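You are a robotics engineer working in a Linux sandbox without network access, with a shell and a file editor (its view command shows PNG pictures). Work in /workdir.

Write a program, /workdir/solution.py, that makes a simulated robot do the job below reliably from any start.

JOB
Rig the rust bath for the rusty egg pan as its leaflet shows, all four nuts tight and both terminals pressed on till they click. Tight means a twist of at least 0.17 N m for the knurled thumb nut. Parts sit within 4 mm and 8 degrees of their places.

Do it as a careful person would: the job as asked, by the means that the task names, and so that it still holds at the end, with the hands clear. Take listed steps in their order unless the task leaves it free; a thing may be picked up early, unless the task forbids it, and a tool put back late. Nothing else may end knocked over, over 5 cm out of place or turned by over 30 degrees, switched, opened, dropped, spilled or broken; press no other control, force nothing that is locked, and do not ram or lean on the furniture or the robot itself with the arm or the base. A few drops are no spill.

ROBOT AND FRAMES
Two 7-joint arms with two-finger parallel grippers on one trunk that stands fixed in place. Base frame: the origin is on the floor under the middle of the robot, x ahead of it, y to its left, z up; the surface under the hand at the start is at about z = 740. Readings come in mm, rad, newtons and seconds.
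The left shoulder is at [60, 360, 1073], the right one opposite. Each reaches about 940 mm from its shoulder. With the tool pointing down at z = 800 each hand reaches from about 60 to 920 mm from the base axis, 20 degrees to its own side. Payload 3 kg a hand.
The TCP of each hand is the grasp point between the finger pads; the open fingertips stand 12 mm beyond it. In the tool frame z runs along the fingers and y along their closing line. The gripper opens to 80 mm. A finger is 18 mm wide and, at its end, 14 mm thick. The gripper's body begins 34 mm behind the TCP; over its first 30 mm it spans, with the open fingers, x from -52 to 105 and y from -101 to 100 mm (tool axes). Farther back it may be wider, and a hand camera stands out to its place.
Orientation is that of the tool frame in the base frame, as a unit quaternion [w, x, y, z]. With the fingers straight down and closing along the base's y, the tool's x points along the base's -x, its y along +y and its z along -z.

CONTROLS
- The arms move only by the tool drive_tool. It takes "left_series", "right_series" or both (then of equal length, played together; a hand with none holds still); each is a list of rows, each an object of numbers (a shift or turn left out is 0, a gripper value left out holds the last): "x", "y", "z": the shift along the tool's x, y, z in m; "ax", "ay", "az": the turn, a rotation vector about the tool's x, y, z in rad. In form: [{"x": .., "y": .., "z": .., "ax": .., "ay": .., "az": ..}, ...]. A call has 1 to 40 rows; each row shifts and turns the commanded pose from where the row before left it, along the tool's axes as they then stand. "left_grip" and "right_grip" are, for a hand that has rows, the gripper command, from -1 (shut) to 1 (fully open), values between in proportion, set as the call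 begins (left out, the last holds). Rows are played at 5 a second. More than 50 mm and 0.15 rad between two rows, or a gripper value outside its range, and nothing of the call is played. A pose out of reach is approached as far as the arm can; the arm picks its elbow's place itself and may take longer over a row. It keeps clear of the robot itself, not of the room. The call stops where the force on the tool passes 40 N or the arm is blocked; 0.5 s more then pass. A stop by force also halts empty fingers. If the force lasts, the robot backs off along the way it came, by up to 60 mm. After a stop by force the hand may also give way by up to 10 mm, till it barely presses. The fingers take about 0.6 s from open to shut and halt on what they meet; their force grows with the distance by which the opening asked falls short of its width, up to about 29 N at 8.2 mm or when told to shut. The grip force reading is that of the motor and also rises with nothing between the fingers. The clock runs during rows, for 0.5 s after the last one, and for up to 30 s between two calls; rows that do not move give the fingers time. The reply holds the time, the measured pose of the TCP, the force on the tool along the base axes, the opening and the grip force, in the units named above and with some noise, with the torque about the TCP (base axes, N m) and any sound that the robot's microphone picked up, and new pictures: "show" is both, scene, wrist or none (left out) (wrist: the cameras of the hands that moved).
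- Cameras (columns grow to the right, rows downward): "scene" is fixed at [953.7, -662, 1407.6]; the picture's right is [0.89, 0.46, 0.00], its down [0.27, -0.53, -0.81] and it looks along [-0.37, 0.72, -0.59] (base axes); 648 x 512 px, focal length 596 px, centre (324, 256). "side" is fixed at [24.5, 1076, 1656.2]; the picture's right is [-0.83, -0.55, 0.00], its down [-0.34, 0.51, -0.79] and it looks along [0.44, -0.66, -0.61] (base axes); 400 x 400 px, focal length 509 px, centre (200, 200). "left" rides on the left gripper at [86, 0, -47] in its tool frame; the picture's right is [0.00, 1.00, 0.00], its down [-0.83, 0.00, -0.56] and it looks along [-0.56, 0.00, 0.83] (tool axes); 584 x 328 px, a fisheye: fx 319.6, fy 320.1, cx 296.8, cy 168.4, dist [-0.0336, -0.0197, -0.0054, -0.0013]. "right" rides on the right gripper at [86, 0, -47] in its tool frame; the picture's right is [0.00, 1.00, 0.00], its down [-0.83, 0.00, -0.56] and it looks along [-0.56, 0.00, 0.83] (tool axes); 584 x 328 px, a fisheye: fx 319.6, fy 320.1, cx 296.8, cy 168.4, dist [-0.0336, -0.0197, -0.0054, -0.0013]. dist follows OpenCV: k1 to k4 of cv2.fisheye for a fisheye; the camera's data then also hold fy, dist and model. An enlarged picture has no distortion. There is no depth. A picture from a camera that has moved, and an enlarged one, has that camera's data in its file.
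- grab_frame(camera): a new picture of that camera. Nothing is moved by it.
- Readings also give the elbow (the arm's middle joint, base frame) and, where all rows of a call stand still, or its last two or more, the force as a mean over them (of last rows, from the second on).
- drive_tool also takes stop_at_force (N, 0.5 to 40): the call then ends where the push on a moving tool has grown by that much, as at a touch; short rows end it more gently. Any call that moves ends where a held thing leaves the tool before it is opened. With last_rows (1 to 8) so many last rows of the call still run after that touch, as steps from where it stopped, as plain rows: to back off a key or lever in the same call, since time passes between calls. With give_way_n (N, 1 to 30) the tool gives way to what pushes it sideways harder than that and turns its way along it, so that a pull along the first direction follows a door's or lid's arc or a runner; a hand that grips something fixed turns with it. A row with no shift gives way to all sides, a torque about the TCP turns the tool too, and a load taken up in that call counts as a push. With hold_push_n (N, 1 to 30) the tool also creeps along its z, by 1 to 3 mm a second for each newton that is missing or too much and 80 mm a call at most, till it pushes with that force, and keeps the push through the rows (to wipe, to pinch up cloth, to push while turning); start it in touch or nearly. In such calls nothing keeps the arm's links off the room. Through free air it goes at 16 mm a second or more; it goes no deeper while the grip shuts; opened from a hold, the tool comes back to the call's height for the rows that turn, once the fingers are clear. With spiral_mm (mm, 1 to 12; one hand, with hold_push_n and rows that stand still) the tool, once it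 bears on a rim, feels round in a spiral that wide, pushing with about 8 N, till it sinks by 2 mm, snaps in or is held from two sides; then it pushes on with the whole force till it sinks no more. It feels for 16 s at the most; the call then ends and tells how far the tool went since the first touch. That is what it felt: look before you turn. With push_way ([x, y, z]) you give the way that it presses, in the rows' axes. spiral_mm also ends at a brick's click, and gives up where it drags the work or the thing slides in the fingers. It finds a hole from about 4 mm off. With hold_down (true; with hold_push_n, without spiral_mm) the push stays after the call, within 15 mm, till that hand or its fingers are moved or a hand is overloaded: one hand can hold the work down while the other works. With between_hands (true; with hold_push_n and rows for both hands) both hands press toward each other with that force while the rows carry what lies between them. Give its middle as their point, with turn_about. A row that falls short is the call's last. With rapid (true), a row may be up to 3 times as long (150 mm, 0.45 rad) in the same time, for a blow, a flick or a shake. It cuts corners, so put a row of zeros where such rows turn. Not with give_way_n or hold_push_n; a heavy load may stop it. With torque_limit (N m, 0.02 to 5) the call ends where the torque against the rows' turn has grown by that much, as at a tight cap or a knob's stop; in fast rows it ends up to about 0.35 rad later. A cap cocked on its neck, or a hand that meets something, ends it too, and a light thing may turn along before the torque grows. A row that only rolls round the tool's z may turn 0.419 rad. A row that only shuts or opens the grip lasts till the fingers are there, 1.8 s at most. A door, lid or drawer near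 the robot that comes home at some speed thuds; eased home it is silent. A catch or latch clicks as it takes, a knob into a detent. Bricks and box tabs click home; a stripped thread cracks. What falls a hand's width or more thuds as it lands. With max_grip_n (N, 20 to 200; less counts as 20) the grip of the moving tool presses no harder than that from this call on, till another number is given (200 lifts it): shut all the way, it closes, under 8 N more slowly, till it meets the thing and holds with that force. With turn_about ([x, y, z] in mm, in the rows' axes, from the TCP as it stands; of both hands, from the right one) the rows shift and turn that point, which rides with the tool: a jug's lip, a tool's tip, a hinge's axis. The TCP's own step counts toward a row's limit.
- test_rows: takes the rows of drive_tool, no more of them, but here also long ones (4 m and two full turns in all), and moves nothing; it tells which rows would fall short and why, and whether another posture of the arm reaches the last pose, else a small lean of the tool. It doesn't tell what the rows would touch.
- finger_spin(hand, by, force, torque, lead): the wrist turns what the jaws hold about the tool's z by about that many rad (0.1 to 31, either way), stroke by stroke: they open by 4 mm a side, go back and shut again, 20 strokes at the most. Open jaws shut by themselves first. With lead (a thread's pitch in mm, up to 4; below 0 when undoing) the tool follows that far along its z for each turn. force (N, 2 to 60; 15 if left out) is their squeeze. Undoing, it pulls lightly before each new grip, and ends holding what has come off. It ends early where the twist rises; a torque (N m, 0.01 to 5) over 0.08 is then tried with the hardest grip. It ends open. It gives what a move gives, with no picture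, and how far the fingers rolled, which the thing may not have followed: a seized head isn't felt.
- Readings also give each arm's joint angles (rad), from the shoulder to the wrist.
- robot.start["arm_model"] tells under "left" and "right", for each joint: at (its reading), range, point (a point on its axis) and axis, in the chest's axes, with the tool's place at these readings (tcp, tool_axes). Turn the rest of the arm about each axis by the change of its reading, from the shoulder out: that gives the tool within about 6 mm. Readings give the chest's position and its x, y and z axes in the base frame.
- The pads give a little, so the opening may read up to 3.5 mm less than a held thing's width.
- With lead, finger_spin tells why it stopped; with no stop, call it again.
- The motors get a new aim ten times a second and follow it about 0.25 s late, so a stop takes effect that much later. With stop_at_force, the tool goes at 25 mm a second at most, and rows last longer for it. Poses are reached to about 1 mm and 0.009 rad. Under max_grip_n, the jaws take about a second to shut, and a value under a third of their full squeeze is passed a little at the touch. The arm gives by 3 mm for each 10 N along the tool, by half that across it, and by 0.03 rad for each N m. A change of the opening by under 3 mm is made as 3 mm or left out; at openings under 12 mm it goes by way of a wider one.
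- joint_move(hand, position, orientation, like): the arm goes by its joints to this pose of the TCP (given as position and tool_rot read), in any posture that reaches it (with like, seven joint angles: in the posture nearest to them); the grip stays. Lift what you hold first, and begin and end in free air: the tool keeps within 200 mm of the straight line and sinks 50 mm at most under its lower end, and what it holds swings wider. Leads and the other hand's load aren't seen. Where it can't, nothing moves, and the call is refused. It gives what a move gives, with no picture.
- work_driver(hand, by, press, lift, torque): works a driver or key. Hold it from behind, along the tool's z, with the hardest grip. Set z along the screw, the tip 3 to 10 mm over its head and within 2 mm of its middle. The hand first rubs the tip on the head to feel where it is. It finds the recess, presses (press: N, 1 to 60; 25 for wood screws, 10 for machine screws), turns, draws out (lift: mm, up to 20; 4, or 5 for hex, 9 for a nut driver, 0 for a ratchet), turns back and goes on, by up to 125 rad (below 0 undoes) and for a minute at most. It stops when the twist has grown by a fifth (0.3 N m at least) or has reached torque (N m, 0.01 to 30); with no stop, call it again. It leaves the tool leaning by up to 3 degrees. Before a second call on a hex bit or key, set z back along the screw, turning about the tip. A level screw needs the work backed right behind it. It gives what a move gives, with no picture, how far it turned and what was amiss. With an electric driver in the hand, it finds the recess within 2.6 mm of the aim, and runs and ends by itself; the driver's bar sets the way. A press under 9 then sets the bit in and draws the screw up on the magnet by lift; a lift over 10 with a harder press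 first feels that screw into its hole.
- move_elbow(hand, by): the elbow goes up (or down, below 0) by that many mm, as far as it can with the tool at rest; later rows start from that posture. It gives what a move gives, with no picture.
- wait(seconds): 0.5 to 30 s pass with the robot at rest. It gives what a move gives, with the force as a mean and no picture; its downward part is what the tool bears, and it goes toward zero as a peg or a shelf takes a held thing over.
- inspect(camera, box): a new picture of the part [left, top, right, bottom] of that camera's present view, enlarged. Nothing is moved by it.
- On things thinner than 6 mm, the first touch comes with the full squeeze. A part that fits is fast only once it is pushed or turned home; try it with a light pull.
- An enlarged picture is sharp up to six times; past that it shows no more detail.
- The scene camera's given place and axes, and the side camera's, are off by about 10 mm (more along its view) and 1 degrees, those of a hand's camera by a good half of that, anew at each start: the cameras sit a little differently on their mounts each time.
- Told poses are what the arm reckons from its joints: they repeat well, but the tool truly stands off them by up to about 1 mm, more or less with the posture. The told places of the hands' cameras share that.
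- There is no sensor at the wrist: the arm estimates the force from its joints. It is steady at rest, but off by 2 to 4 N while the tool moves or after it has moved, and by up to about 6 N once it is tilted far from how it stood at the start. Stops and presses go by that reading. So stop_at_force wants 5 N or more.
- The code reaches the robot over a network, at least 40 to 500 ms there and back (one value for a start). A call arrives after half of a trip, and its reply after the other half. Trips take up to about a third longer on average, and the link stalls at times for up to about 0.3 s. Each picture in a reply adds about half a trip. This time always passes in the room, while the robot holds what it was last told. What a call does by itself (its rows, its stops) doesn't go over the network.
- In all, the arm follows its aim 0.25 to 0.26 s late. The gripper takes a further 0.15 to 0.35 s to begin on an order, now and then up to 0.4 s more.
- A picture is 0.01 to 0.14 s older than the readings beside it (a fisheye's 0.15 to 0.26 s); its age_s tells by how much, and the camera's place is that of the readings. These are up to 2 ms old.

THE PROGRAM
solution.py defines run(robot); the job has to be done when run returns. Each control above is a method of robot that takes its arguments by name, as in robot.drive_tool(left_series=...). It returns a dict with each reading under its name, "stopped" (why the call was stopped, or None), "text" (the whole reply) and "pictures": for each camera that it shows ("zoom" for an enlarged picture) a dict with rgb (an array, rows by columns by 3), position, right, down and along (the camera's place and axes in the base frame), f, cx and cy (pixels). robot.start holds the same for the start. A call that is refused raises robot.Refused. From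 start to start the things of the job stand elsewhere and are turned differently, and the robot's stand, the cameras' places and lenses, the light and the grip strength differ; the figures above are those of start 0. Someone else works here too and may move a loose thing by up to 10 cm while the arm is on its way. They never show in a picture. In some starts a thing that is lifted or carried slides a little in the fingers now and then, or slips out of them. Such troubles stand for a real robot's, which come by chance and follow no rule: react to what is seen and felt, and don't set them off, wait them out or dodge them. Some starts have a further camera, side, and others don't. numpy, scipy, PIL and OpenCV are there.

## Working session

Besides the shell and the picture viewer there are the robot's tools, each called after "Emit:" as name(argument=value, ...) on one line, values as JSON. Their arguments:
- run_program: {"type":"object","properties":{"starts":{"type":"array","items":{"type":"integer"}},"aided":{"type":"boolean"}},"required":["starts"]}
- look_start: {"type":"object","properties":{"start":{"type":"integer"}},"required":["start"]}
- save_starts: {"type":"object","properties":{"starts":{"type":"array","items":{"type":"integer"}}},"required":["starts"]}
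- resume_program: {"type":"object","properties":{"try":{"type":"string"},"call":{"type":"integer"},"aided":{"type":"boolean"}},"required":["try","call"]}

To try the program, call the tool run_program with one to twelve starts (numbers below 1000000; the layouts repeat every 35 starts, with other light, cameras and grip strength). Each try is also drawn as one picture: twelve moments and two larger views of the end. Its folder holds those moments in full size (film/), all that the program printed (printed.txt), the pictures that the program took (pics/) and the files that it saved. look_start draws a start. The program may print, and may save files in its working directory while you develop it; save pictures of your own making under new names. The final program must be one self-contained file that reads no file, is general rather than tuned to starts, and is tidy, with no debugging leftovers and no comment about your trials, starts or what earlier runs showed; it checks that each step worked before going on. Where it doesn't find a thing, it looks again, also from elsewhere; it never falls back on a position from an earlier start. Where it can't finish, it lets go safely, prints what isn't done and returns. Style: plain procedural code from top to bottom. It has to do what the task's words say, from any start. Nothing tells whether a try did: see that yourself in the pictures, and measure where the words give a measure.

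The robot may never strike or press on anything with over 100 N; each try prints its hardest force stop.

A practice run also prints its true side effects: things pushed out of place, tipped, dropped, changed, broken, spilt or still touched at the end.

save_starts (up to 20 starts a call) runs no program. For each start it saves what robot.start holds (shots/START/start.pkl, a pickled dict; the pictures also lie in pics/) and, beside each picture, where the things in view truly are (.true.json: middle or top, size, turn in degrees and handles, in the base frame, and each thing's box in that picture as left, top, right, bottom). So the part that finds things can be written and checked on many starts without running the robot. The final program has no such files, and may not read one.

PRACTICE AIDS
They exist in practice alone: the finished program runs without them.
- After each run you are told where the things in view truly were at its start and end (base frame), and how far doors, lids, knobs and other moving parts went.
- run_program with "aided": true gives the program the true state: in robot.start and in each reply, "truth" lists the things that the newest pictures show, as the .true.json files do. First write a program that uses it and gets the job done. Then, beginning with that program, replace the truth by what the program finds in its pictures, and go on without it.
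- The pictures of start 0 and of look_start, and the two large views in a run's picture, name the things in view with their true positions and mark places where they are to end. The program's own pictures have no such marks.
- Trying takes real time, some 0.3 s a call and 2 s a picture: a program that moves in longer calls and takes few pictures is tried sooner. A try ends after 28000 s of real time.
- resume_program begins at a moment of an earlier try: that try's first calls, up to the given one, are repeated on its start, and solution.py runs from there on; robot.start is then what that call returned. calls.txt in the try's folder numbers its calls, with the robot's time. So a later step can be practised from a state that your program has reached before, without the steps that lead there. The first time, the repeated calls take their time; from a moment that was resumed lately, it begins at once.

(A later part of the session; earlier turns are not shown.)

Emit:
run_program(starts=[59,60,61,62,63,64,66,82,85,89,90,92])

```text
start 59: the program ran to its end; ended at 1760 s after 667 calls; force stops 1, the hardest at 42 N; side effects: none; picture: runs/027_start59/film.png
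truly, at the start (base frame, mm): plastic screen middle [608.0, 5.0, 814.0], turned -90.0 degrees; plastic screen middle [663.0, 5.0, 814.0], turned -90.0 degrees; steel anode middle [495.0, -180.0, 825.0], turned -90.0 degrees; steel anode middle [495.0, -235.0, 825.0], turned -90.0 degrees; steel anode middle [495.0, -290.0, 825.0], turned -90.0 degrees; steel anode middle [495.0, -345.0, 825.0], turned -90.0 degrees; rusty egg pan middle [600.0, -220.0, 840.0], turned -90.0 degrees; wooden bridge middle [587.0, 280.0, 772.0], turned -90.0 degrees; short copper link middle [380.0, 280.0, 767.0], turned -90.0 degrees; short copper link middle [428.0, 280.0, 767.0], turned -90.0 degrees; long copper link middle [476.0, 280.0, 767.0], turned -90.0 degrees; copper terminal link middle [524.0, 280.0, 775.0], turned -90.0 degrees; stem thermometer middle [667.0, -185.0, 764.0], turned 10.0 degrees; knurled thumb nut middle [396.0, -399.0, 760.0], turned -169.0 degrees; knurled thumb nut middle [334.0, -64.0, 752.0], turned 169.0 degrees; knurled thumb nut middle [435.0, -217.0, 760.0], turned -150.0 degrees
truly, at the end (base frame, mm): plastic screen middle [428.0, 5.0, 828.0], turned -90.0 degrees; plastic screen middle [492.0, 5.0, 828.0], turned -90.0 degrees; steel anode middle [518.0, 95.0, 839.0], turned -95.0 degrees; steel anode middle [402.0, 95.0, 839.0], turned -95.0 degrees; steel anode middle [518.0, -85.0, 839.0], turned -95.0 degrees; steel anode middle [403.0, -84.0, 839.0], turned -92.0 degrees; rusty egg pan middle [461.0, 5.0, 854.0], turned -90.0 degrees; wooden bridge middle [461.0, 5.0, 878.0], turned -90.0 degrees; short copper link middle [461.0, 94.0, 899.0], turned 0.0 degrees; short copper link middle [460.0, -85.0, 899.0], turned 0.0 degrees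; long copper link middle [519.0, 5.0, 902.0], turned -90.0 degrees; copper terminal link middle [402.0, 6.0, 910.0], turned -90.0 degrees; stem thermometer middle [462.0, -54.0, 856.0], turned -65.0 degrees; knurled thumb nut middle [403.0, -84.0, 912.0], turned 134.0 degrees; knurled thumb nut middle [402.0, 95.0, 912.0], turned -98.0 degrees; knurled thumb nut middle [518.0, 95.0, 912.0], turned -149.0 degrees
Trying again: the right hand cannot get at the nut 2.
Trying again: the nut 2 slipped out of the fingers.
The rust bath is rigged.

start 60: the program ran to its end; ended at 1617 s after 644 calls; force stops 0; side effects: none; picture: runs/027_start60/film.png
truly, at the start (base frame, mm): plastic screen middle [608.0, 105.0, 814.0], turned -90.0 degrees; plastic screen middle [663.0, 105.0, 814.0], turned -90.0 degrees; steel anode middle [495.0, -80.0, 825.0], turned -90.0 degrees; steel anode middle [495.0, -135.0, 825.0], turned -90.0 degrees; steel anode middle [495.0, -190.0, 825.0], turned -90.0 degrees; steel anode middle [495.0, -245.0, 825.0], turned -90.0 degrees; rusty egg pan middle [600.0, -120.0, 840.0], turned -90.0 degrees; wooden bridge middle [587.0, 380.0, 772.0], turned -90.0 degrees; short copper link middle [380.0, 380.0, 767.0], turned -90.0 degrees; short copper link middle [428.0, 380.0, 767.0], turned -90.0 degrees; long copper link middle [476.0, 380.0, 767.0], turned -90.0 degrees; copper terminal link middle [524.0, 380.0, 775.0], turned -90.0 degrees; stem thermometer middle [419.0, -157.0, 764.0], turned -76.0 degrees; knurled thumb nut middle [489.0, -293.0, 760.0], turned 39.0 degrees; knurled thumb nut middle [584.0, -35.0, 760.0], turned 119.0 degrees; knurled thumb nut middle [462.0, -162.0, 760.0], turned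 -102.0 degrees
truly, at the end (base frame, mm): plastic screen middle [428.0, 105.0, 828.0], turned -90.0 degrees; plastic screen middle [492.0, 104.0, 828.0], turned -90.0 degrees; steel anode middle [518.0, 195.0, 839.0], turned -94.0 degrees; steel anode middle [402.0, 195.0, 839.0], turned -95.0 degrees; steel anode middle [518.0, 15.0, 839.0], turned -95.0 degrees; steel anode middle [402.0, 15.0, 839.0], turned -94.0 degrees; rusty egg pan middle [461.0, 105.0, 854.0], turned -90.0 degrees; wooden bridge middle [460.0, 105.0, 878.0], turned -90.0 degrees; short copper link middle [460.0, 194.0, 899.0], turned 0.0 degrees; short copper link middle [460.0, 15.0, 899.0], turned 0.0 degrees; long copper link middle [518.0, 105.0, 902.0], turned -90.0 degrees; copper terminal link middle [402.0, 104.0, 910.0], turned -89.0 degrees; stem thermometer middle [460.0, 45.0, 856.0], turned 165.0 degrees; knurled thumb nut middle [518.0, 15.0, 912.0], turned -24.0 degrees; knurled thumb nut middle [518.0, 195.0, 912.0], turned 40.0 degrees; knurled thumb nut middle [402.0, 195.0, 912.0], turned -104.0 degrees
The rust bath is rigged.

start 61: the program ran to its end; ended at 1577 s after 731 calls; force stops 0; side effects: none; picture: runs/027_start61/film.png
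truly, at the start (base frame, mm): plastic screen middle [608.0, 55.0, 814.0], turned -90.0 degrees; plastic screen middle [663.0, 55.0, 814.0], turned -90.0 degrees; steel anode middle [495.0, -130.0, 825.0], turned -90.0 degrees; steel anode middle [495.0, -185.0, 825.0], turned -90.0 degrees; steel anode middle [495.0, -240.0, 825.0], turned -90.0 degrees; steel anode middle [495.0, -295.0, 825.0], turned -90.0 degrees; rusty egg pan middle [600.0, -170.0, 840.0], turned -90.0 degrees; wooden bridge middle [587.0, 330.0, 772.0], turned -90.0 degrees; short copper link middle [380.0, 330.0, 767.0], turned -90.0 degrees; short copper link middle [428.0, 330.0, 767.0], turned -90.0 degrees; long copper link middle [476.0, 330.0, 767.0], turned -90.0 degrees; copper terminal link middle [524.0, 330.0, 775.0], turned -90.0 degrees; stem thermometer middle [669.0, -247.0, 764.0], turned 166.0 degrees; knurled thumb nut middle [399.0, -248.0, 760.0], turned 0.0 degrees; knurled thumb nut middle [531.0, -224.0, 760.0], turned 20.0 degrees; knurled thumb nut middle [508.0, -337.0, 760.0], turned -159.0 degrees
truly, at the end (base frame, mm): plastic screen middle [427.0, 55.0, 828.0], turned -90.0 degrees; plastic screen middle [493.0, 55.0, 828.0], turned -90.0 degrees; steel anode middle [518.0, 145.0, 839.0], turned -90.0 degrees; steel anode middle [402.0, 145.0, 839.0], turned -90.0 degrees; steel anode middle [518.0, -35.0, 839.0], turned -90.0 degrees; steel anode middle [402.0, -35.0, 839.0], turned -90.0 degrees; rusty egg pan middle [460.0, 55.0, 854.0], turned -90.0 degrees; wooden bridge middle [598.0, 312.0, 772.0], turned -90.0 degrees; short copper link middle [380.0, 330.0, 767.0], turned -90.0 degrees; short copper link middle [428.0, 330.0, 767.0], turned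 -90.0 degrees; long copper link middle [476.0, 330.0, 767.0], turned -90.0 degrees; copper terminal link middle [524.0, 330.0, 775.0], turned -90.0 degrees; stem thermometer middle [669.0, -247.0, 764.0], turned 166.0 degrees; knurled thumb nut middle [399.0, -248.0, 760.0], turned 0.0 degrees; knurled thumb nut middle [531.0, -224.0, 760.0], turned 20.0 degrees; knurled thumb nut middle [508.0, -337.0, 760.0], turned -159.0 degrees
Trying again: the bridge slipped out of the fingers.
Trying again: the bridge was not found.
Trying again: the bridge was not found.
Trying again: the bridge was not found.
Trying again: the bridge was not found.
Stopping: the bridge could not be fitted.
Not done: bridge, thermometer, short link 1, short link 2, long link, terminal link, nut 1, nut 2, nut 3, nut 4, black cap, red cap

start 62: the program ran to its end; ended at 1572 s after 611 calls; force stops 0; side effects: none; picture: runs/027_start62/film.png
truly, at the start (base frame, mm): plastic screen middle [608.0, 55.0, 814.0], turned -90.0 degrees; plastic screen middle [663.0, 55.0, 814.0], turned -90.0 degrees; steel anode middle [495.0, -130.0, 825.0], turned -90.0 degrees; steel anode middle [495.0, -185.0, 825.0], turned -90.0 degrees; steel anode middle [495.0, -240.0, 825.0], turned -90.0 degrees; steel anode middle [495.0, -295.0, 825.0], turned -90.0 degrees; rusty egg pan middle [600.0, -170.0, 840.0], turned -90.0 degrees; wooden bridge middle [587.0, 330.0, 772.0], turned -90.0 degrees; short copper link middle [380.0, 330.0, 767.0], turned -90.0 degrees; short copper link middle [428.0, 330.0, 767.0], turned -90.0 degrees; long copper link middle [476.0, 330.0, 767.0], turned -90.0 degrees; copper terminal link middle [524.0, 330.0, 775.0], turned -90.0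 degrees; stem thermometer middle [655.0, -128.0, 764.0], turned -16.0 degrees; knurled thumb nut middle [545.0, -361.0, 760.0], turned -80.0 degrees; knurled thumb nut middle [423.0, -276.0, 760.0], turned 115.0 degrees; knurled thumb nut middle [375.0, -184.0, 760.0], turned 146.0 degrees
truly, at the end (base frame, mm): plastic screen middle [428.0, 55.0, 828.0], turned -90.0 degrees; plastic screen middle [493.0, 54.0, 828.0], turned -90.0 degrees; steel anode middle [518.0, 145.0, 839.0], turned -95.0 degrees; steel anode middle [402.0, 145.0, 839.0], turned -95.0 degrees; steel anode middle [518.0, -35.0, 839.0], turned -95.0 degrees; steel anode middle [402.0, -35.0, 839.0], turned -95.0 degrees; rusty egg pan middle [461.0, 55.0, 854.0], turned -90.0 degrees; wooden bridge middle [461.0, 54.0, 878.0], turned -90.0 degrees; short copper link middle [461.0, 145.0, 899.0], turned 0.0 degrees; short copper link middle [460.0, -36.0, 899.0], turned 0.0 degrees; long copper link middle [519.0, 55.0, 902.0], turned -90.0 degrees; copper terminal link middle [403.0, 55.0, 910.0], turned -90.0 degrees; stem thermometer middle [461.0, -5.0, 856.0], turned -45.0 degrees; knurled thumb nut middle [518.0, -35.0, 912.0], turned -95.0 degrees; knurled thumb nut middle [402.0, 145.0, 912.0], turned 114.0 degrees; knurled thumb nut middle [402.0, -35.0, 912.0], turned 108.0 degrees
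The rust bath is rigged.

start 63: the program ran to its end; ended at 1837 s after 655 calls; force stops 0; side effects: none; picture: runs/027_start63/film.png
truly, at the start (base frame, mm): plastic screen middle [608.0, 105.0, 814.0], turned -90.0 degrees; plastic screen middle [663.0, 105.0, 814.0], turned -90.0 degrees; steel anode middle [495.0, -80.0, 825.0], turned -90.0 degrees; steel anode middle [495.0, -135.0, 825.0], turned -90.0 degrees; steel anode middle [495.0, -190.0, 825.0], turned -90.0 degrees; steel anode middle [495.0, -245.0, 825.0], turned -90.0 degrees; rusty egg pan middle [600.0, -120.0, 840.0], turned -90.0 degrees; wooden bridge middle [587.0, 380.0, 772.0], turned -90.0 degrees; short copper link middle [380.0, 380.0, 767.0], turned -90.0 degrees; short copper link middle [428.0, 380.0, 767.0], turned -90.0 degrees; long copper link middle [476.0, 380.0, 767.0], turned -90.0 degrees; copper terminal link middle [524.0, 380.0, 775.0], turned -90.0 degrees; stem thermometer middle [468.0, -300.0, 764.0], turned 69.0 degrees; knurled thumb nut middle [435.0, -244.0, 760.0], turned -25.0 degrees; knurled thumb nut middle [333.0, -138.0, 752.0], turned 92.0 degrees; knurled thumb nut middle [457.0, -100.0, 760.0], turned -59.0 degrees
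truly, at the end (base frame, mm): plastic screen middle [427.0, 104.0, 828.0], turned -90.0 degrees; plastic screen middle [492.0, 104.0, 828.0], turned -90.0 degrees; steel anode middle [518.0, 195.0, 839.0], turned -95.0 degrees; steel anode middle [402.0, 195.0, 839.0], turned -95.0 degrees; steel anode middle [518.0, 15.0, 839.0], turned -95.0 degrees; steel anode middle [402.0, 15.0, 839.0], turned -94.0 degrees; rusty egg pan middle [461.0, 105.0, 854.0], turned -90.0 degrees; wooden bridge middle [461.0, 105.0, 878.0], turned -90.0 degrees; short copper link middle [461.0, 194.0, 899.0], turned 0.0 degrees; short copper link middle [461.0, 15.0, 899.0], turned 0.0 degrees; long copper link middle [519.0, 106.0, 902.0], turned -90.0 degrees; copper terminal link middle [403.0, 106.0, 910.0], turned -90.0 degrees; stem thermometer middle [461.0, 46.0, 856.0], turned 25.0 degrees; knurled thumb nut middle [518.0, 195.0, 912.0], turned -17.0 degrees; knurled thumb nut middle [518.0, 15.0, 912.0], turned 31.0 degrees; knurled thumb nut middle [402.0, 15.0, 912.0], turned -66.0 degrees
The rust bath is rigged.

start 64: the program ran to its end; ended at 1730 s after 618 calls; force stops 0; side effects: none; picture: runs/027_start64/film.png
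truly, at the start (base frame, mm): plastic screen middle [708.0, 55.0, 814.0], turned -90.0 degrees; plastic screen middle [763.0, 55.0, 814.0], turned -90.0 degrees; steel anode middle [595.0, -130.0, 825.0], turned -90.0 degrees; steel anode middle [595.0, -185.0, 825.0], turned -90.0 degrees; steel anode middle [595.0, -240.0, 825.0], turned -90.0 degrees; steel anode middle [595.0, -295.0, 825.0], turned -90.0 degrees; rusty egg pan middle [700.0, -170.0, 840.0], turned -90.0 degrees; wooden bridge middle [687.0, 330.0, 772.0], turned -90.0 degrees; short copper link middle [480.0, 330.0, 767.0], turned -90.0 degrees; short copper link middle [528.0, 330.0, 767.0], turned -90.0 degrees; long copper link middle [576.0, 330.0, 767.0], turned -90.0 degrees; copper terminal link middle [624.0, 330.0, 775.0], turned -90.0 degrees; stem thermometer middle [725.0, -316.0, 764.0], turned -54.0 degrees; knurled thumb nut middle [527.0, 214.0, 760.0], turned 10.0 degrees; knurled thumb nut middle [639.0, -217.0, 760.0], turned -115.0 degrees; knurled thumb nut middle [680.0, -353.0, 760.0], turned -104.0 degrees
truly, at the end (base frame, mm): plastic screen middle [528.0, 55.0, 828.0], turned -90.0 degrees; plastic screen middle [592.0, 54.0, 828.0], turned -90.0 degrees; steel anode middle [618.0, 145.0, 839.0], turned -95.0 degrees; steel anode middle [502.0, 145.0, 839.0], turned -95.0 degrees; steel anode middle [618.0, -35.0, 839.0], turned -95.0 degrees; steel anode middle [502.0, -35.0, 839.0], turned -93.0 degrees; rusty egg pan middle [561.0, 55.0, 854.0], turned -90.0 degrees; wooden bridge middle [561.0, 54.0, 878.0], turned -90.0 degrees; short copper link middle [561.0, 144.0, 899.0], turned 0.0 degrees; short copper link middle [561.0, -35.0, 899.0], turned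 0.0 degrees; long copper link middle [618.0, 56.0, 902.0], turned -90.0 degrees; copper terminal link middle [503.0, 56.0, 910.0], turned -90.0 degrees; stem thermometer middle [562.0, -5.0, 856.0], turned 165.0 degrees; knurled thumb nut middle [618.0, 145.0, 912.0], turned 119.0 degrees; knurled thumb nut middle [502.0, 145.0, 912.0], turned -82.0 degrees; knurled thumb nut middle [618.0, -35.0, 912.0], turned -112.0 degrees
The rust bath is rigged.

start 66: the program ran to its end; ended at 1764 s after 648 calls; force stops 0; side effects: none; picture: runs/027_start66/film.png
truly, at the start (base frame, mm): plastic screen middle [612.0, 55.0, 814.0], turned -90.0 degrees; plastic screen middle [667.0, 55.0, 814.0], turned -90.0 degrees; steel anode middle [495.0, -130.0, 825.0], turned -90.0 degrees; steel anode middle [495.0, -185.0, 825.0], turned -90.0 degrees; steel anode middle [495.0, -240.0, 825.0], turned -90.0 degrees; steel anode middle [495.0, -295.0, 825.0], turned -90.0 degrees; rusty egg pan middle [600.0, -170.0, 840.0], turned -90.0 degrees; wooden bridge middle [587.0, 330.0, 772.0], turned -90.0 degrees; short copper link middle [380.0, 330.0, 767.0], turned -90.0 degrees; short copper link middle [428.0, 330.0, 767.0], turned -90.0 degrees; long copper link middle [476.0, 330.0, 767.0], turned -90.0 degrees; copper terminal link middle [524.0, 330.0, 775.0], turned -90.0 degrees; stem thermometer middle [558.0, -292.0, 764.0], turned 28.0 degrees; knurled thumb nut middle [574.0, -89.0, 760.0], turned 114.0 degrees; knurled thumb nut middle [504.0, -354.0, 760.0], turned -42.0 degrees; knurled thumb nut middle [580.0, -9.0, 760.0], turned -1.0 degrees
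truly, at the end (base frame, mm): plastic screen middle [428.0, 55.0, 828.0], turned -90.0 degrees; plastic screen middle [492.0, 55.0, 828.0], turned -90.0 degrees; steel anode middle [518.0, 145.0, 839.0], turned -95.0 degrees; steel anode middle [402.0, 145.0, 839.0], turned -95.0 degrees; steel anode middle [518.0, -35.0, 839.0], turned -95.0 degrees; steel anode middle [402.0, -35.0, 839.0], turned -93.0 degrees; rusty egg pan middle [461.0, 55.0, 854.0], turned -90.0 degrees; wooden bridge middle [461.0, 55.0, 878.0], turned -90.0 degrees; short copper link middle [460.0, 145.0, 899.0], turned 0.0 degrees; short copper link middle [459.0, -35.0, 899.0], turned 0.0 degrees; long copper link middle [519.0, 56.0, 902.0], turned -90.0 degrees; copper terminal link middle [402.0, 55.0, 910.0], turned -90.0 degrees; stem thermometer middle [460.0, -3.0, 856.0], turned -5.0 degrees; knurled thumb nut middle [402.0, -35.0, 912.0], turned 73.0 degrees; knurled thumb nut middle [402.0, 145.0, 912.0], turned -45.0 degrees; knurled thumb nut middle [518.0, 145.0, 912.0], turned -65.0 degrees
Trying again: the short link 2 slipped out of the fingers.
The rust bath is rigged.

start 82: the program ran to its end; ended at 3109 s after 1270 calls; force stops 0; side effects: rb nut0 on the floor; picture: runs/027_start82/film.png
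truly, at the start (base frame, mm): plastic screen middle [658.0, 155.0, 814.0], turned -90.0 degrees; plastic screen middle [713.0, 155.0, 814.0], turned -90.0 degrees; steel anode middle [545.0, -30.0, 825.0], turned -90.0 degrees; steel anode middle [545.0, -85.0, 825.0], turned -90.0 degrees; steel anode middle [545.0, -140.0, 825.0], turned -90.0 degrees; steel anode middle [545.0, -195.0, 825.0], turned -90.0 degrees; rusty egg pan middle [650.0, -70.0, 840.0], turned -90.0 degrees; wooden bridge middle [637.0, 430.0, 772.0], turned -90.0 degrees; short copper link middle [430.0, 430.0, 767.0], turned -90.0 degrees; short copper link middle [478.0, 430.0, 767.0], turned -90.0 degrees; long copper link middle [526.0, 430.0, 767.0], turned -90.0 degrees; copper terminal link middle [574.0, 430.0, 775.0], turned -90.0 degrees; stem thermometer middle [691.0, -141.0, 764.0], turned 110.0 degrees; knurled thumb nut middle [382.0, -112.0, 752.0], turned 0.0 degrees; knurled thumb nut middle [500.0, -242.0, 760.0], turned -6.0 degrees; knurled thumb nut middle [505.0, -6.0, 760.0], turned -80.0 degrees
truly, at the end (base frame, mm): plastic screen middle [478.0, 155.0, 828.0], turned -90.0 degrees; plastic screen middle [542.0, 154.0, 828.0], turned -90.0 degrees; steel anode middle [568.0, 245.0, 839.0], turned -93.0 degrees; steel anode middle [452.0, 245.0, 839.0], turned -95.0 degrees; steel anode middle [568.0, 65.0, 839.0], turned -95.0 degrees; steel anode middle [452.0, 65.0, 839.0], turned -90.0 degrees; rusty egg pan middle [510.0, 155.0, 854.0], turned -90.0 degrees; wooden bridge middle [510.0, 154.0, 878.0], turned -90.0 degrees; short copper link middle [511.0, 245.0, 899.0], turned -1.0 degrees; short copper link middle [511.0, 66.0, 899.0], turned 0.0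 degrees; long copper link middle [568.0, 156.0, 902.0], turned -90.0 degrees; copper terminal link middle [453.0, 153.0, 910.0], turned -90.0 degrees; stem thermometer middle [511.0, 95.0, 856.0], turned -176.0 degrees; knurled thumb nut middle [258.0, -225.0, 8.0], turned 78.0 degrees; knurled thumb nut middle [568.0, 245.0, 912.0], turned 29.0 degrees; knurled thumb nut middle [452.0, 245.0, 912.0], turned -82.0 degrees
Trying again: the anode 2 slipped out of the fingers.
Trying again: the anode 4 slipped out of the fingers.
Trying again: the short link 2 slipped out of the fingers.
Trying again: the nut 1 slipped out of the fingers.
Trying again: the nut 3 slipped out of the fingers.
Trying again: the nut 4 was not found.
Trying again: the nut 4 was not found.
Trying again: the nut 4 was not found.
Trying again: the nut 4 was not found.
Stopping: the nut 4 could not be fitted.
Not done: nut 4, black cap, red cap

start 85: the program ran to its end; ended at 2091 s after 913 calls; force stops 0; side effects: none; picture: runs/027_start85/film.png
truly, at the start (base frame, mm): plastic screen middle [608.0, 155.0, 814.0], turned -90.0 degrees; plastic screen middle [663.0, 155.0, 814.0], turned -90.0 degrees; steel anode middle [495.0, -30.0, 825.0], turned -90.0 degrees; steel anode middle [495.0, -85.0, 825.0], turned -90.0 degrees; steel anode middle [495.0, -140.0, 825.0], turned -90.0 degrees; steel anode middle [495.0, -195.0, 825.0], turned -90.0 degrees; rusty egg pan middle [600.0, -70.0, 840.0], turned -90.0 degrees; wooden bridge middle [587.0, 430.0, 772.0], turned -90.0 degrees; short copper link middle [380.0, 430.0, 767.0], turned -90.0 degrees; short copper link middle [428.0, 430.0, 767.0], turned -90.0 degrees; long copper link middle [476.0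, 430.0, 767.0], turned -90.0 degrees; copper terminal link middle [524.0, 430.0, 775.0], turned -90.0 degrees; stem thermometer middle [640.0, -251.0, 764.0], turned 90.0 degrees; knurled thumb nut middle [354.0, -242.0, 760.0], turned 81.0 degrees; knurled thumb nut middle [675.0, -16.0, 760.0], turned 47.0 degrees; knurled thumb nut middle [529.0, -240.0, 760.0], turned -146.0 degrees
truly, at the end (base frame, mm): plastic screen middle [428.0, 156.0, 828.0], turned -90.0 degrees; plastic screen middle [492.0, 154.0, 828.0], turned -90.0 degrees; steel anode middle [518.0, 245.0, 839.0], turned -95.0 degrees; steel anode middle [402.0, 245.0, 839.0], turned -95.0 degrees; steel anode middle [518.0, 65.0, 839.0], turned -95.0 degrees; steel anode middle [402.0, 65.0, 839.0], turned -94.0 degrees; rusty egg pan middle [461.0, 156.0, 854.0], turned -90.0 degrees; wooden bridge middle [461.0, 155.0, 878.0], turned -90.0 degrees; short copper link middle [461.0, 244.0, 899.0], turned 0.0 degrees; short copper link middle [461.0, 67.0, 899.0], turned 0.0 degrees; long copper link middle [518.0, 155.0, 902.0], turned -89.0 degrees; copper terminal link middle [403.0, 154.0, 910.0], turned -90.0 degrees; stem thermometer middle [461.0, 95.0, 856.0], turned -46.0 degrees; knurled thumb nut middle [402.0, 65.0, 912.0], turned 65.0 degrees; knurled thumb nut middle [518.0, 65.0, 912.0], turned 43.0 degrees; knurled thumb nut middle [402.0, 245.0, 912.0], turned -177.0 degrees
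Trying again: the anode 1 does not go down onto its seat.
Trying again: the nut 1 slipped out of the fingers.
Trying again: the nut 1 is no longer where it was.
The rust bath is rigged.

start 89: the program ran to its end; ended at 550 s after 334 calls; force stops 0; side effects: none; picture: runs/027_start89/film.png
truly, at the start (base frame, mm): plastic screen middle [508.0, 55.0, 814.0], turned -90.0 degrees; plastic screen middle [563.0, 55.0, 814.0], turned -90.0 degrees; steel anode middle [395.0, -130.0, 825.0], turned -90.0 degrees; steel anode middle [395.0, -185.0, 825.0], turned -90.0 degrees; steel anode middle [395.0, -240.0, 825.0], turned -90.0 degrees; steel anode middle [395.0, -295.0, 825.0], turned -90.0 degrees; rusty egg pan middle [500.0, -170.0, 840.0], turned -90.0 degrees; wooden bridge middle [487.0, 330.0, 772.0], turned -90.0 degrees; short copper link middle [280.0, 330.0, 767.0], turned -90.0 degrees; short copper link middle [328.0, 330.0, 767.0], turned -90.0 degrees; long copper link middle [376.0, 330.0, 767.0], turned -90.0 degrees; copper terminal link middle [424.0, 330.0, 775.0], turned -90.0 degrees; stem thermometer middle [444.0, -128.0, 764.0], turned 1.0 degrees; knurled thumb nut middle [437.0, -267.0, 760.0], turned -115.0 degrees; knurled thumb nut middle [585.0, -98.0, 760.0], turned -92.0 degrees; knurled thumb nut middle [362.0, -312.0, 760.0], turned -85.0 degrees
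truly, at the end (base frame, mm): plastic screen middle [327.0, 54.0, 828.0], turned -90.0 degrees; plastic screen middle [393.0, 54.0, 828.0], turned -90.0 degrees; steel anode middle [417.0, 145.0, 839.0], turned -90.0 degrees; steel anode middle [302.0, 145.0, 839.0], turned -90.0 degrees; steel anode middle [417.0, -35.0, 839.0], turned -90.0 degrees; steel anode middle [302.0, -35.0, 839.0], turned -90.0 degrees; rusty egg pan middle [360.0, 55.0, 854.0], turned -90.0 degrees; wooden bridge middle [360.0, 54.0, 878.0], turned -90.0 degrees; short copper link middle [280.0, 330.0, 767.0], turned -90.0 degrees; short copper link middle [328.0, 330.0, 767.0], turned -90.0 degrees; long copper link middle [376.0, 330.0, 767.0], turned -90.0 degrees; copper terminal link middle [424.0, 330.0, 775.0], turned -90.0 degrees; stem thermometer middle [360.0, -6.0, 856.0], turned -79.0 degrees; knurled thumb nut middle [437.0, -267.0, 760.0], turned -115.0 degrees; knurled thumb nut middle [585.0, -98.0, 760.0], turned -92.0 degrees; knurled thumb nut middle [362.0, -312.0, 760.0], turned -85.0 degrees
Trying again: neither hand can carry the short link 1 to its seat.
Trying again: neither hand can carry the short link 1 to its seat.
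Trying again: neither hand can carry the short link 1 to its seat.
Trying again: neither hand can carry the short link 1 to its seat.
Stopping: the short link 1 could not be fitted.
Not done: short link 1, short link 2, long link, terminal link, nut 1, nut 2, nut 3, nut 4, black cap, red cap

start 90: the program ran to its end; ended at 2113 s after 771 calls; force stops 0; side effects: none; picture: runs/027_start90/film.png
truly, at the start (base frame, mm): plastic screen middle [608.0, 55.0, 814.0], turned -90.0 degrees; plastic screen middle [663.0, 55.0, 814.0], turned -90.0 degrees; steel anode middle [495.0, -130.0, 825.0], turned -90.0 degrees; steel anode middle [495.0, -185.0, 825.0], turned -90.0 degrees; steel anode middle [495.0, -240.0, 825.0], turned -90.0 degrees; steel anode middle [495.0, -295.0, 825.0], turned -90.0 degrees; rusty egg pan middle [600.0, -170.0, 840.0], turned -90.0 degrees; wooden bridge middle [587.0, 330.0, 772.0], turned -90.0 degrees; short copper link middle [380.0, 330.0, 767.0], turned -90.0 degrees; short copper link middle [428.0, 330.0, 767.0], turned -90.0 degrees; long copper link middle [476.0, 330.0, 767.0], turned -90.0 degrees; copper terminal link middle [524.0, 330.0, 775.0], turned -90.0 degrees; stem thermometer middle [683.0, -320.0, 764.0], turned 18.0 degrees; knurled thumb nut middle [346.0, -59.0, 760.0], turned 12.0 degrees; knurled thumb nut middle [534.0, -244.0, 760.0], turned -130.0 degrees; knurled thumb nut middle [592.0, -253.0, 760.0], turned 17.0 degrees
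truly, at the end (base frame, mm): plastic screen middle [428.0, 55.0, 828.0], turned -90.0 degrees; plastic screen middle [492.0, 54.0, 828.0], turned -90.0 degrees; steel anode middle [518.0, 145.0, 839.0], turned -95.0 degrees; steel anode middle [402.0, 145.0, 839.0], turned -95.0 degrees; steel anode middle [518.0, -35.0, 839.0], turned -95.0 degrees; steel anode middle [402.0, -35.0, 839.0], turned -94.0 degrees; rusty egg pan middle [461.0, 55.0, 854.0], turned -90.0 degrees; wooden bridge middle [461.0, 55.0, 878.0], turned -90.0 degrees; short copper link middle [461.0, 144.0, 899.0], turned 0.0 degrees; short copper link middle [460.0, -35.0, 899.0], turned 0.0 degrees; long copper link middle [519.0, 56.0, 902.0], turned -90.0 degrees; copper terminal link middle [403.0, 56.0, 910.0], turned -90.0 degrees; stem thermometer middle [461.0, -4.0, 856.0], turned -55.0 degrees; knurled thumb nut middle [402.0, 145.0, 912.0], turned 109.0 degrees; knurled thumb nut middle [402.0, -35.0, 912.0], turned -88.0 degrees; knurled thumb nut middle [518.0, -35.0, 912.0], turned -72.0 degrees
Trying again: the anode 4 slipped out of the fingers.
The rust bath is rigged.

start 92: the program ran to its end; ended at 2039 s after 699 calls; force stops 0; side effects: none; picture: runs/027_start92/film.png
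truly, at the start (base frame, mm): plastic screen middle [658.0, 155.0, 814.0], turned -90.0 degrees; plastic screen middle [713.0, 155.0, 814.0], turned -90.0 degrees; steel anode middle [545.0, -30.0, 825.0], turned -90.0 degrees; steel anode middle [545.0, -85.0, 825.0], turned -90.0 degrees; steel anode middle [545.0, -140.0, 825.0], turned -90.0 degrees; steel anode middle [545.0, -195.0, 825.0], turned -90.0 degrees; rusty egg pan middle [650.0, -70.0, 840.0], turned -90.0 degrees; wooden bridge middle [637.0, 430.0, 772.0], turned -90.0 degrees; short copper link middle [430.0, 430.0, 767.0], turned -90.0 degrees; short copper link middle [478.0, 430.0, 767.0], turned -90.0 degrees; long copper link middle [526.0, 430.0, 767.0], turned -90.0 degrees; copper terminal link middle [574.0, 430.0, 775.0], turned -90.0 degrees; stem thermometer middle [505.0, -39.0, 764.0], turned -17.0 degrees; knurled thumb nut middle [690.0, -180.0, 760.0], turned 37.0 degrees; knurled thumb nut middle [504.0, -262.0, 760.0], turned 136.0 degrees; knurled thumb nut middle [617.0, -247.0, 760.0], turned 15.0 degrees
truly, at the end (base frame, mm): plastic screen middle [477.0, 155.0, 828.0], turned -90.0 degrees; plastic screen middle [542.0, 155.0, 828.0], turned -90.0 degrees; steel anode middle [568.0, 245.0, 839.0], turned -94.0 degrees; steel anode middle [452.0, 245.0, 839.0], turned -95.0 degrees; steel anode middle [568.0, 65.0, 839.0], turned -95.0 degrees; steel anode middle [452.0, 65.0, 839.0], turned -94.0 degrees; rusty egg pan middle [511.0, 155.0, 854.0], turned -90.0 degrees; wooden bridge middle [511.0, 154.0, 878.0], turned -90.0 degrees; short copper link middle [511.0, 245.0, 899.0], turned 0.0 degrees; short copper link middle [510.0, 66.0, 899.0], turned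 0.0 degrees; long copper link middle [569.0, 156.0, 902.0], turned -90.0 degrees; copper terminal link middle [453.0, 155.0, 910.0], turned -90.0 degrees; stem thermometer middle [512.0, 96.0, 856.0], turned -35.0 degrees; knurled thumb nut middle [568.0, 65.0, 912.0], turned 90.0 degrees; knurled thumb nut middle [452.0, 245.0, 912.0], turned 103.0 degrees; knurled thumb nut middle [452.0, 65.0, 912.0], turned -5.0 degrees
The rust bath is rigged.
```

```bash
cd /workdir; grep -l "leant" runs/027*/log.txt; grep -c "joint_move" runs/027*/log.txt; cat tmp/v.sh tmp/tx.py; tail -22 runs/027_start89/log.txt | cut -c1-260
```

```text
runs/027_start59/log.txt:0
runs/027_start60/log.txt:0
runs/027_start61/log.txt:0
runs/027_start62/log.txt:0
runs/027_start63/log.txt:0
runs/027_start64/log.txt:0
runs/027_start66/log.txt:0
runs/027_start82/log.txt:0
runs/027_start85/log.txt:0
runs/027_start89/log.txt:0
runs/027_start90/log.txt:0
runs/027_start92/log.txt:0
#!/bin/bash
# v.sh RUN from [to] [extra grep -v]
awk -F'[][]' -v a=$2 -v b=${3:-99999} '$2>=a && $2<=b || $2==""' /workdir/runs/$1*/log.txt | grep -v -E -e refined -e '===' -e "${4:-zzz}" | sed -E 's/ +/ /g; s/-0\. /0 /g; s/\. / /g; s/\.\]/]/g; s/\[ /[/g; s/ \]/]/g; s/drive_tool //' | cut -c1-${W:-130}
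# tx.py RUN a b : positions and odd texts of calls
import pickle,sys,glob
d=sorted(glob.glob('/workdir/runs/'+sys.argv[1]+'*'))[-1]
for n,c,a,r in pickle.load(open(d+'/log.pkl','rb')):
    if int(sys.argv[2])<=n<=int(sys.argv[3]) and c!='inspect':
        t=[l for l in (r.get('text') or '').split('\n') if not l.startswith(('time_s','left_','right_','chest','stops so')) and 'joints allow' not in l]
        h=sys.argv[4] if len(sys.argv)>4 else None
        print(n,c[:6],{k:round(v,2) if isinstance(v,float) else v for k,v in a.items()},*([r.get(h+k) for k in ('_position','_ft_force','_gripper_width')] if h else [r.get('left_position'),r.get('right_position')]),' | '.join(t).replace("the force on the tool changed by as much as was asked; the commanded pose now lies on the row's line, as far along as the tool got",'touch')[:230])
[287] --- advance thermometer t 483.8
[293] refined: thermometer q=0.23 [ 144.8 -327.1    7.2] [ 1.3 -0.  50.4] d=[1.1 2.  0.3] [ 1.  -0.4 -0. ]
[293] refined: thermometer q=0.21 [ 145.5 -328.5    7.3] [ 0.  -0.  50.4] d=[0.1 0.1 0.1] [0. 0. 0.]
[293] search: thermometer cover=0.56 q=0.70 heart=[ 149.  -324.1   77.1] axis=[ 0. -0.  1.] from=[ 146. -329.   81.]
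[295] PLAN thermometer right size 24 seat pick [ 149.  -324.1   85.6] [  99.9 -149.7   -0. ] lean 0 0 0.4s
[297] grasp: thermometer q=0.58 [ 148.9 -323.6    2.6] [ 0.  -0.  67.4] d=[-0.1  0.6  0. ] [ 0. -0. -0.]
[301] regauge: thermometer q=0.75 [ 149.  -323.3   48.3] [-0.4  0.5 67.7] d=[-0.8  0.1 -0.7] [ 0.   0.4 -0. ]
[303] gauge: thermometer q=0.64 [ -0.8 -59.9 155. ] [ 0.1  0.3 40.1] d=[ 0.2  0.2 -0.2] [-0.1  0.3 -0. ] [0.1 0.  0.5] [0. 0. 0.]
[303] refit: bridge q=0.82 [  0.5  -0.9 120. ] [-0.1 -0.3  0.2] d=[ 0.  -0.1  0. ] [-0.1  0.  -0. ] [0.1 0.  0.5] [0. 0. 0.]
[307] gauge: thermometer q=1.00 [  0.4 -60.7  63.8] [ 0.1  0.1 40.3] d=[ 0.1 -0.  -0. ] [-0.   0.2  0. ] [ 0.2 -0.1 -0.1] [0. 0. 0.]
[307] let go thermometer [  0.2 -60.6  63.9] [ 0.1  0.1 40.3] lean 1 w 23.0 F [-1.9, 0.4, 2.9]
[310] fasten: thermometer q=0.71 [ -0.2 -60.6  63.9] [ 0.3 -0.  40. ] d=[-0.8 -0.7 -0.1] [ 0.3 -0.1 -0. ] [ 0.2 -0.1  0.4] [ 0.  0. -0.]
[310] === checkpoint thermometer t 524.3
[310] --- advance short link 1 t 524.3
[314] TROUBLE neither hand can carry the short link 1 to its seat
[316] --- advance short link 1 t 530.7
[319] TROUBLE neither hand can carry the short link 1 to its seat
[321] --- advance short link 1 t 535.1
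[324] TROUBLE neither hand can carry the short link 1 to its seat
[326] --- advance short link 1 t 539.5
[329] TROUBLE neither hand can carry the short link 1 to its seat
[334] end; cpu 108.6 t 549.9
```

```bash
cd /workdir && awk '/advance bridge/{f=1} f' runs/027_start61/log.txt | cut -c1-220 | head -50; echo; grep -n "TROUBLE" -B8 -A3 runs/027_start82/log.txt | cut -c1-230 | awk 'NR>36' | head -50
```

```text
[176] --- advance bridge t 266.6
[181] check_rack: bridge q=0.80 [127.6 274.6  14. ] [-0. -0.  0.] d=[ 0.6 -0.4 -0. ] [-0. -0.  0.]
[184] grasp: bridge q=0.89 [127.2 274.6  14. ] [-0.  -0.  -0.1] d=[-0.4  0.1  0. ] [-0.   0.  -0.2]
[188] regauge: bridge q=0.95 [126.9 274.4  58.2] [-0.5  0.1 -0.2] d=[-0.  -0.1  0.2] [ 0.  -0.6  0. ]
[189]   > drive_tool stopped in row 4 (left hand): the held thing left the tool; the commanded pose is now the measured one
[189] TROUBLE the bridge slipped out of the fingers
[191] --- advance bridge t 290.8
[194] check_rack: bridge q=0.11 [128.6 275.   14. ] [-0.   0.   0.3] d=[1.6 0.  0. ] [-0.   0.   0.3]
[201] refined: bridge q=0.12 [128.3 274.1  13.7] [-1.5  2.1 -0.7] d=[ 1.1 -0.5 -0.2] [-1.5  2.1 -0.6]
[201] refined: bridge q=0.10 [128.7 274.4  13.8] [ 0.   0.  -0.4] d=[0.2 0.1 0. ] [-0.   0.   0.3]
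[201] search_pose: bridge q=0.27 [133.  270.3  14.9] [180.   -0.3  -0. ] d=[ 2.5 -0.2  0. ] [ 0.   0.  -1.2]
[201] search_pose: bridge q=0.14 [130.6 273.3  -0.7] [ 0.   0.  -0.8] d=[ 0.7 -1.7  0. ] [ 0.   0.  -0.7]
[201] search_pose: bridge q=0.09 [119.3 269.1  15.6] [-4.6 89.9  4.6] d=[ 0.  -0.7 -0.8] [-0.1 -0.   0. ]
[201] search_pose: bridge q=0.15 [134.4 269.5  17. ] [ 126.3    2.1 -126.3] d=[-0.   1.2 -1.9] [ 0.8  0.  -0. ]
[201] search_pose: bridge q=0.09 [116.4 262.5  32.2] [-46.8  80.9  46.8] d=[ 0.  -0.7  0.2] [ 0.1  0.  -0. ]
[201] search_pose: bridge q=0.17 [126.7 273.2  31.9] [ 55.8  76.9 -55.8] d=[ 0.  -1.9  2.2] [ 1.2  0.  -0. ]
[201] search_pose: bridge q=0.07 [135.5 268.4 124.1] [ 51.7 -91.4 -91.4] d=[-2.   0.  -1.5] [ 0.  -2.2 -0. ]
[201] search: bridge cover=0.21 q=0.35 heart=[133.6 272.6  10.4] axis=[-0.  0. -1.] from=[127. 275.  20.]
[227] sightings bridge [148. 357. 118.] [118. 349.  85.] [145. 155.  16.] [148. 370.   6.] [134. 273.  22.] [127. 281.  90.] [135. 294.  22.] [121. 324.  89.] [147. 294. 124.] [135. 212.  91.] [137. 382.  17.] [135. 189.
[227] sightings thermometer [ 219. -268.   11.] [  94. -178.    6.] [132. 193.   9.] [153. 191.  11.] [ 325. -344.   -6.]
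[227] sightings nut 1 [ -60. -302.    5.] [ -38. -408.    5.] [  47. -393.    6.] [  69. -281.    5.] [ 223. -267.   11.] [154. 201.  14.]
[227] sightings black cap [  93. -178.   12.] [ 327. -348.   -1.]
[227] sightings red cap [-105. -191.   10.]
[234] search_pose: bridge q=0.09 [132.7 355.6  16.3] [  0.    0.  104.2] d=[0.2 0.3 0. ] [0.  0.  0.1]
[234] search_pose: bridge q=0.08 [134.7 339.2  34.1] [-75.7  64.9  75.7] d=[ 0.   3.6 -2.7] [-0.9 -0.   0. ]
[234] search_pose: bridge q=0.13 [128.3 366.9  33.3] [ 56.8  76.4 -56.8] d=[ 0.  -4.8 -0.8] [-1.6  0.   0. ]
[234] search_pose: bridge q=0.07 [140.3 355.2  30.2] [116.4 137.3   0. ] d=[-0.5  1.6  0. ] [ 0.  -0.   1.3]
[234] search_pose: bridge q=0.12 [159.9 371.9 123.3] [ 84.1 -37.8 -37.8] d=[-0.9  0.  -2. ] [-0.   0.6  0. ]
[234] search_pose: bridge q=0.11 [152.5 360.7 125.5] [ 69.5 -69.  -69. ] d=[-0.8 -0.  -1.1] [0. 5. 0.]
[234] search_pose: bridge q=0.10 [141.4 354.1 125.1] [50.7 92.4 92.4] d=[ 1.   0.  -1.7] [-0.  -0.7 -0. ]
[234] search: bridge cover=0.06 q=0.19 heart=[147.  361.3 124.8] axis=[-1.   -0.01  0.  ] from=[148. 357. 118.]
[240] search_pose: bridge q=0.15 [118.7 357.2  25.4] [-2.6 90.   2.6] d=[ 0.  -0.1  1.1] [ 0.3  0.  -0. ]
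[240] search_pose: bridge q=0.09 [107.9 346.7  28.5] [158.6 -85.1  -0. ] d=[-0.7  0.7  0. ] [ 0.  -0.   0.1]
[240] search_pose: bridge q=0.08 [109.2 349.6  16.3] [  0.    0.  -60.2] d=[0.5 0.6 0. ] [ 0.   0.  -1.5]
[240] search_pose: bridge q=0.07 [116.6 345.5  32.9] [-90.6  52.5  90.6] d=[ 0.  -0.3 -0.5] [ 1.5  0.  -0. ]
[240] search_pose: bridge q=0.12 [113.3 356.9  19.4] [ 44.3  81.9 -44.3] d=[ 0.  -0.8  1.2] [ 1.6  0.  -0. ]
[240] search_pose: bridge q=0.09 [116.1 340.   18.1] [ 117.    19.5 -117. ] d=[0.  0.1 0.5] [-1.2  0.   0. ]
[240] search_pose: bridge q=0.13 [116.6 323.6 126.2] [  13.2 -120.7 -120.7] d=[-1.6  0.  -1.5] [0.  1.9 0. ]
[240] search: bridge cover=0.20 q=0.15 heart=[125.1 359.8  25.5] axis=[1.   0.06 0.  ] from=[118. 349.  85.]
[246] search_pose: bridge q=0.10 [138.9 164.9   8.7] [  0.    0.  179.6] d=[ 0.2 -1.1  0. ] [0. 0. 0.]
[246] search_pose: bridge q=0.24 [142.3 159.3  11.7] [  0.7 180.    0. ] d=[-1.9  1.  -0. ] [-0.  -0.   2.6]
[246] search_pose: bridge q=0.04 [153.2 161.7  16.8] [ 125.2    4.5 -125.2] d=[ 0.   0.1 -0.1] [-0.4  0.   0. ]
[246] search_pose: bridge q=0.13 [138.6 160.1  17.5] [-0. 90.  0.] d=[ 0.   0.4 -0.2] [-0.9 -0.   0. ]
[246] search_pose: bridge q=0.11 [145.3 172.3  31.9] [ 100.8   41.8 -100.8] d=[ 0.  -2.   1.1] [-0.3  0.   0. ]
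[246] search_pose: bridge q=0.05 [133.7 161.   25.5] [-54.   77.7  54. ] d=[ 0.   0.7 -0.5] [-1. -0.  0.]
[246] search_pose: bridge q=0.15 [150.7 139.4 125.5] [  42.  -100.7 -100.7] d=[0.4 0.  0.5] [0.  5.8 0. ]
[246] search: bridge cover=0.11 q=0.23 heart=[142.3 159.3   5.9] axis=[ 0.  0. -1.] from=[145. 155.  16.]
[252] search_pose: bridge q=0.10 [133.1 350.   17.2] [ 125.2    4.4 -125.2] d=[ 0.   0.9 -0.7] [ 0.4 -0.  -0. ]
[252] search_pose: bridge q=0.33 [134.  356.   18.7] [180.   -0.4  -0. ] d=[-0.  -0.1  0. ] [ 0.  -0.   2.6]
[252] search_pose: bridge q=0.08 [140.4 349.2   5.2] [  0.    0.  172.2] d=[-0.9 -0.5  0. ] [ 0.   0.  -0.6]

127-[353] check_rack: short link 2 q=0.86 [-31.  276.   13.9] [0.  0.  0.6] d=[ 1.   1.  -0.1] [0.  0.  0.6]
128-[356] grasp: short link 2 q=0.78 [-30.8 275.7  13.9] [0.  0.  0.5] d=[ 0.2 -0.4  0. ] [ 0. -0. -0.]
--
167-[440] search: nut 1 cover=0.11 q=0.18 heart=[ -17.3 -181.8   14.4] axis=[-0.81 -0.45  0.38] from=[ -26. -197.   10.]
168-[469] sightings nut 1 [ -11. -398.    5.] [  -3. -160.    5.] [-129. -267.   -1.] [ 147. -382.   11.] [-77. 399.   9.] [-80. 357.   9.] [ 17. 350.   9.] [-60. 361.   9.] [-36. 394.   9.] [-97. 374.  10.] [-17. 383.   9.] [-30.
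169-[469] sightings black cap [ -29. -335.   13.]
170-[469] sightings red cap [ 107. -184.   11.]
171-[476] search: nut 1 cover=0.88 q=0.92 heart=[  -9.9 -396.3   10.4] axis=[-0.  0.  1.] from=[ -11. -398.    5.]
172-[478] PLAN nut 1 right size 25.5 seat pick [  -9.9 -396.3   16.4] [-89.3 156.3  -0. ] lean 0 0 0.4s
173-[481] grasp: nut 1 q=0.88 [ -10.1 -395.9    1. ] [-0.  -0.  59.5] d=[-0.2  0.4  0. ] [ 0. -0.  0.]
174-[484]   > drive_tool stopped in row 5 (right hand): the held thing left the tool; the commanded pose is now the measured one
175:[484] TROUBLE the nut 1 slipped out of the fingers
176-[486] --- advance nut 1 t 810.1
177-[492] search: nut 1 cover=0.93 q=0.88 heart=[ -10.4 -396.4   10.6] axis=[0. 0. 1.] from=[ -10. -396.   10.]
178-[494] PLAN nut 1 right size 25.5 seat pick [ -10.4 -396.4   16.6] [  61.  -169.4    0. ] lean 0 0 0.4s
--
248-[634] fasten: nut 2 q=0.82 [-58.2  90.5 152.7] [ 0.1  0.2 70. ] d=[0.4 0.4 0.2] [0.2 0.1 0. ] [ 0.2 -0.2 -0.1] [0. 0. 0.]
249-[634] === checkpoint nut2 t 1462.4
250-[634] --- advance nut 3 t 1462.4
251-[642] search: nut 3 cover=0.76 q=0.71 heart=[-130.4 -266.7    0.2] axis=[1.   0.01 0.  ] from=[-129. -267.   -1.]
252-[644] PLAN nut 3 right size 25.6 [ 140. -334.   72.] pick [-127.  -266.7   10.4] [   0.7 -140.     0.3] lean 40 50 3.2s
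253-[647] grasp: nut 3 q=0.69 [-140.1 -266.6    0.2] [-0.1 90.   0. ] d=[-0.2  0.1 -0. ] [ 0.  -0.  -0.5]
254-[651] regauge: nut 3 q=0.54 [-139.8 -266.6   45. ] [-0.2 89.8  0.2] d=[-0.1 -0.1 -0.2] [ 0.  -0.2 -0. ]
255-[652]   > drive_tool heard: thud | stopped in row 4 (right hand): the held thing left the tool; the commanded pose is now the measured one
256:[652] TROUBLE the nut 3 slipped out of the fingers
257-[654] --- advance nut 3 t 1497.7
258-[662] search_pose: nut 3 q=0.19 [-149.  -264.8  -12.7] [  0.    0.  164.4] d=[ 0.  -0.2  0. ] [0. 0. 0.]
259-[662] search_pose: nut 3 q=0.15 [-131.2 -274.     3.3] [  11.8 -179.6   -0. ] d=[-0.2  1.7  0. ] [-0. -0.  0.]
--
379-[864] search_pose: nut 4 q=0.19 [ 152.5 -318.1   86.8] [169.  -61.8  -0. ] d=[2.3 1.5 0. ] [-0.  0. -0.]
380-[864] search_pose: nut 4 q=0.22 [ 150.8 -312.5   69.2] [ 0.   0.  15.8] d=[1.7 1.1 0. ] [0. 0. 0.]
381-[864] search_pose: nut 4 q=0.11 [ 142.7 -356.8   11.4] [   5.5 -124.7 -124.7] d=[-0.5  0.  -0.4] [0.  0.1 0. ]
382-[864] search_pose: nut 4 q=0.16 [ 151.5 -318.2   84.6] [89.7  8.9  8.9] d=[-0.3  0.   1.8] [0.  0.6 0. ]
383-[864] search_pose: nut 4 q=0.36 [ 160.1 -317.3   78. ] [ 74.3 -60.8 -60.8] d=[1.7 0.  0.4] [-0.   6.7  0. ]
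384-[864] search_pose: nut 4 q=0.15 [ 155.8 -318.5   82.4] [ 86.8 -27.9 -27.9] d=[0.4 0.  1.8] [ 0.  -1.3 -0. ]
385-[864] search_pose: nut 4 q=0.12 [ 147.4 -317.7   82.3] [88.  22.2 22.2] d=[-0.1  0.   0.1] [ 0. -2. -0.]
386-[864] search: nut 4 cover=0.12 q=0.40 heart=[ 150.6 -318.5   77. ] axis=[-0.98 -0.2   0.  ] from=[ 140. -334.   82.]
387:[864] TROUBLE the nut 4 was not found
388-[866] --- advance nut 4 t 2132.1
389-[895] sightings nut 4 [ -69. -190.   10.] [-81. 356.   6.] [-84. 263.  12.] [-32. 342.  10.] [-80. 399.  10.] [ -28. -186.   12.] [-36. 368.  13.] [-36. 395.  10.] [-98. 377.   9.] [-38. 265.   9.]
390-[895] sightings black cap [ -26. -334.   13.]
--
477-[1000] search_pose: nut 4 q=0.05 [ 129.8 -350.4    7.7] [  0.    0.  -27.5] d=[1.1 0.8 0. ] [ 0.  0. -0.]
478-[1000] search_pose: nut 4 q=0.05 [ 128.9 -350.1   23.7] [  83.8 -159.3   -0. ] d=[-1.  -0.8  0. ] [ 0. -0.  0.]
479-[1000] search_pose: nut 4 q=0.06 [ 127.4 -357.6   14. ] [  8.5 123.2 123.2] d=[-0.3  0.  -0.2] [-0.  -0.2 -0. ]
480-[1000] search_pose: nut 4 q=0.03 [ 130.1 -348.9   18.2] [ 56.  -86.8 -86.8] d=[0.1 0.  1.2] [ 0.  -0.1 -0. ]
481-[1000] search_pose: nut 4 q=0.20 [ 131.6 -333.3   83.1] [87.5 24.6 24.6] d=[ 1.1  0.  -1.3] [ 0.  -8.2 -0. ]
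482-[1000] search_pose: nut 4 q=0.13 [ 126.6 -340.2   85. ] [76.7 56.3 56.3] d=[0.5 0.  0.6] [0.  4.6 0. ]
483-[1000] search_pose: nut 4 q=0.07 [ 117.7 -328.4   18.5] [89.9  4.2  4.2] d=[ 0.1  0.  -1.7] [ 0.  -0.1 -0. ]
484-[1000] search: nut 4 cover=0.04 q=0.23 heart=[ 135.4 -342.4   83. ] axis=[ 0.49 -0.87 -0.  ] from=[ 140. -334.   82.]
```

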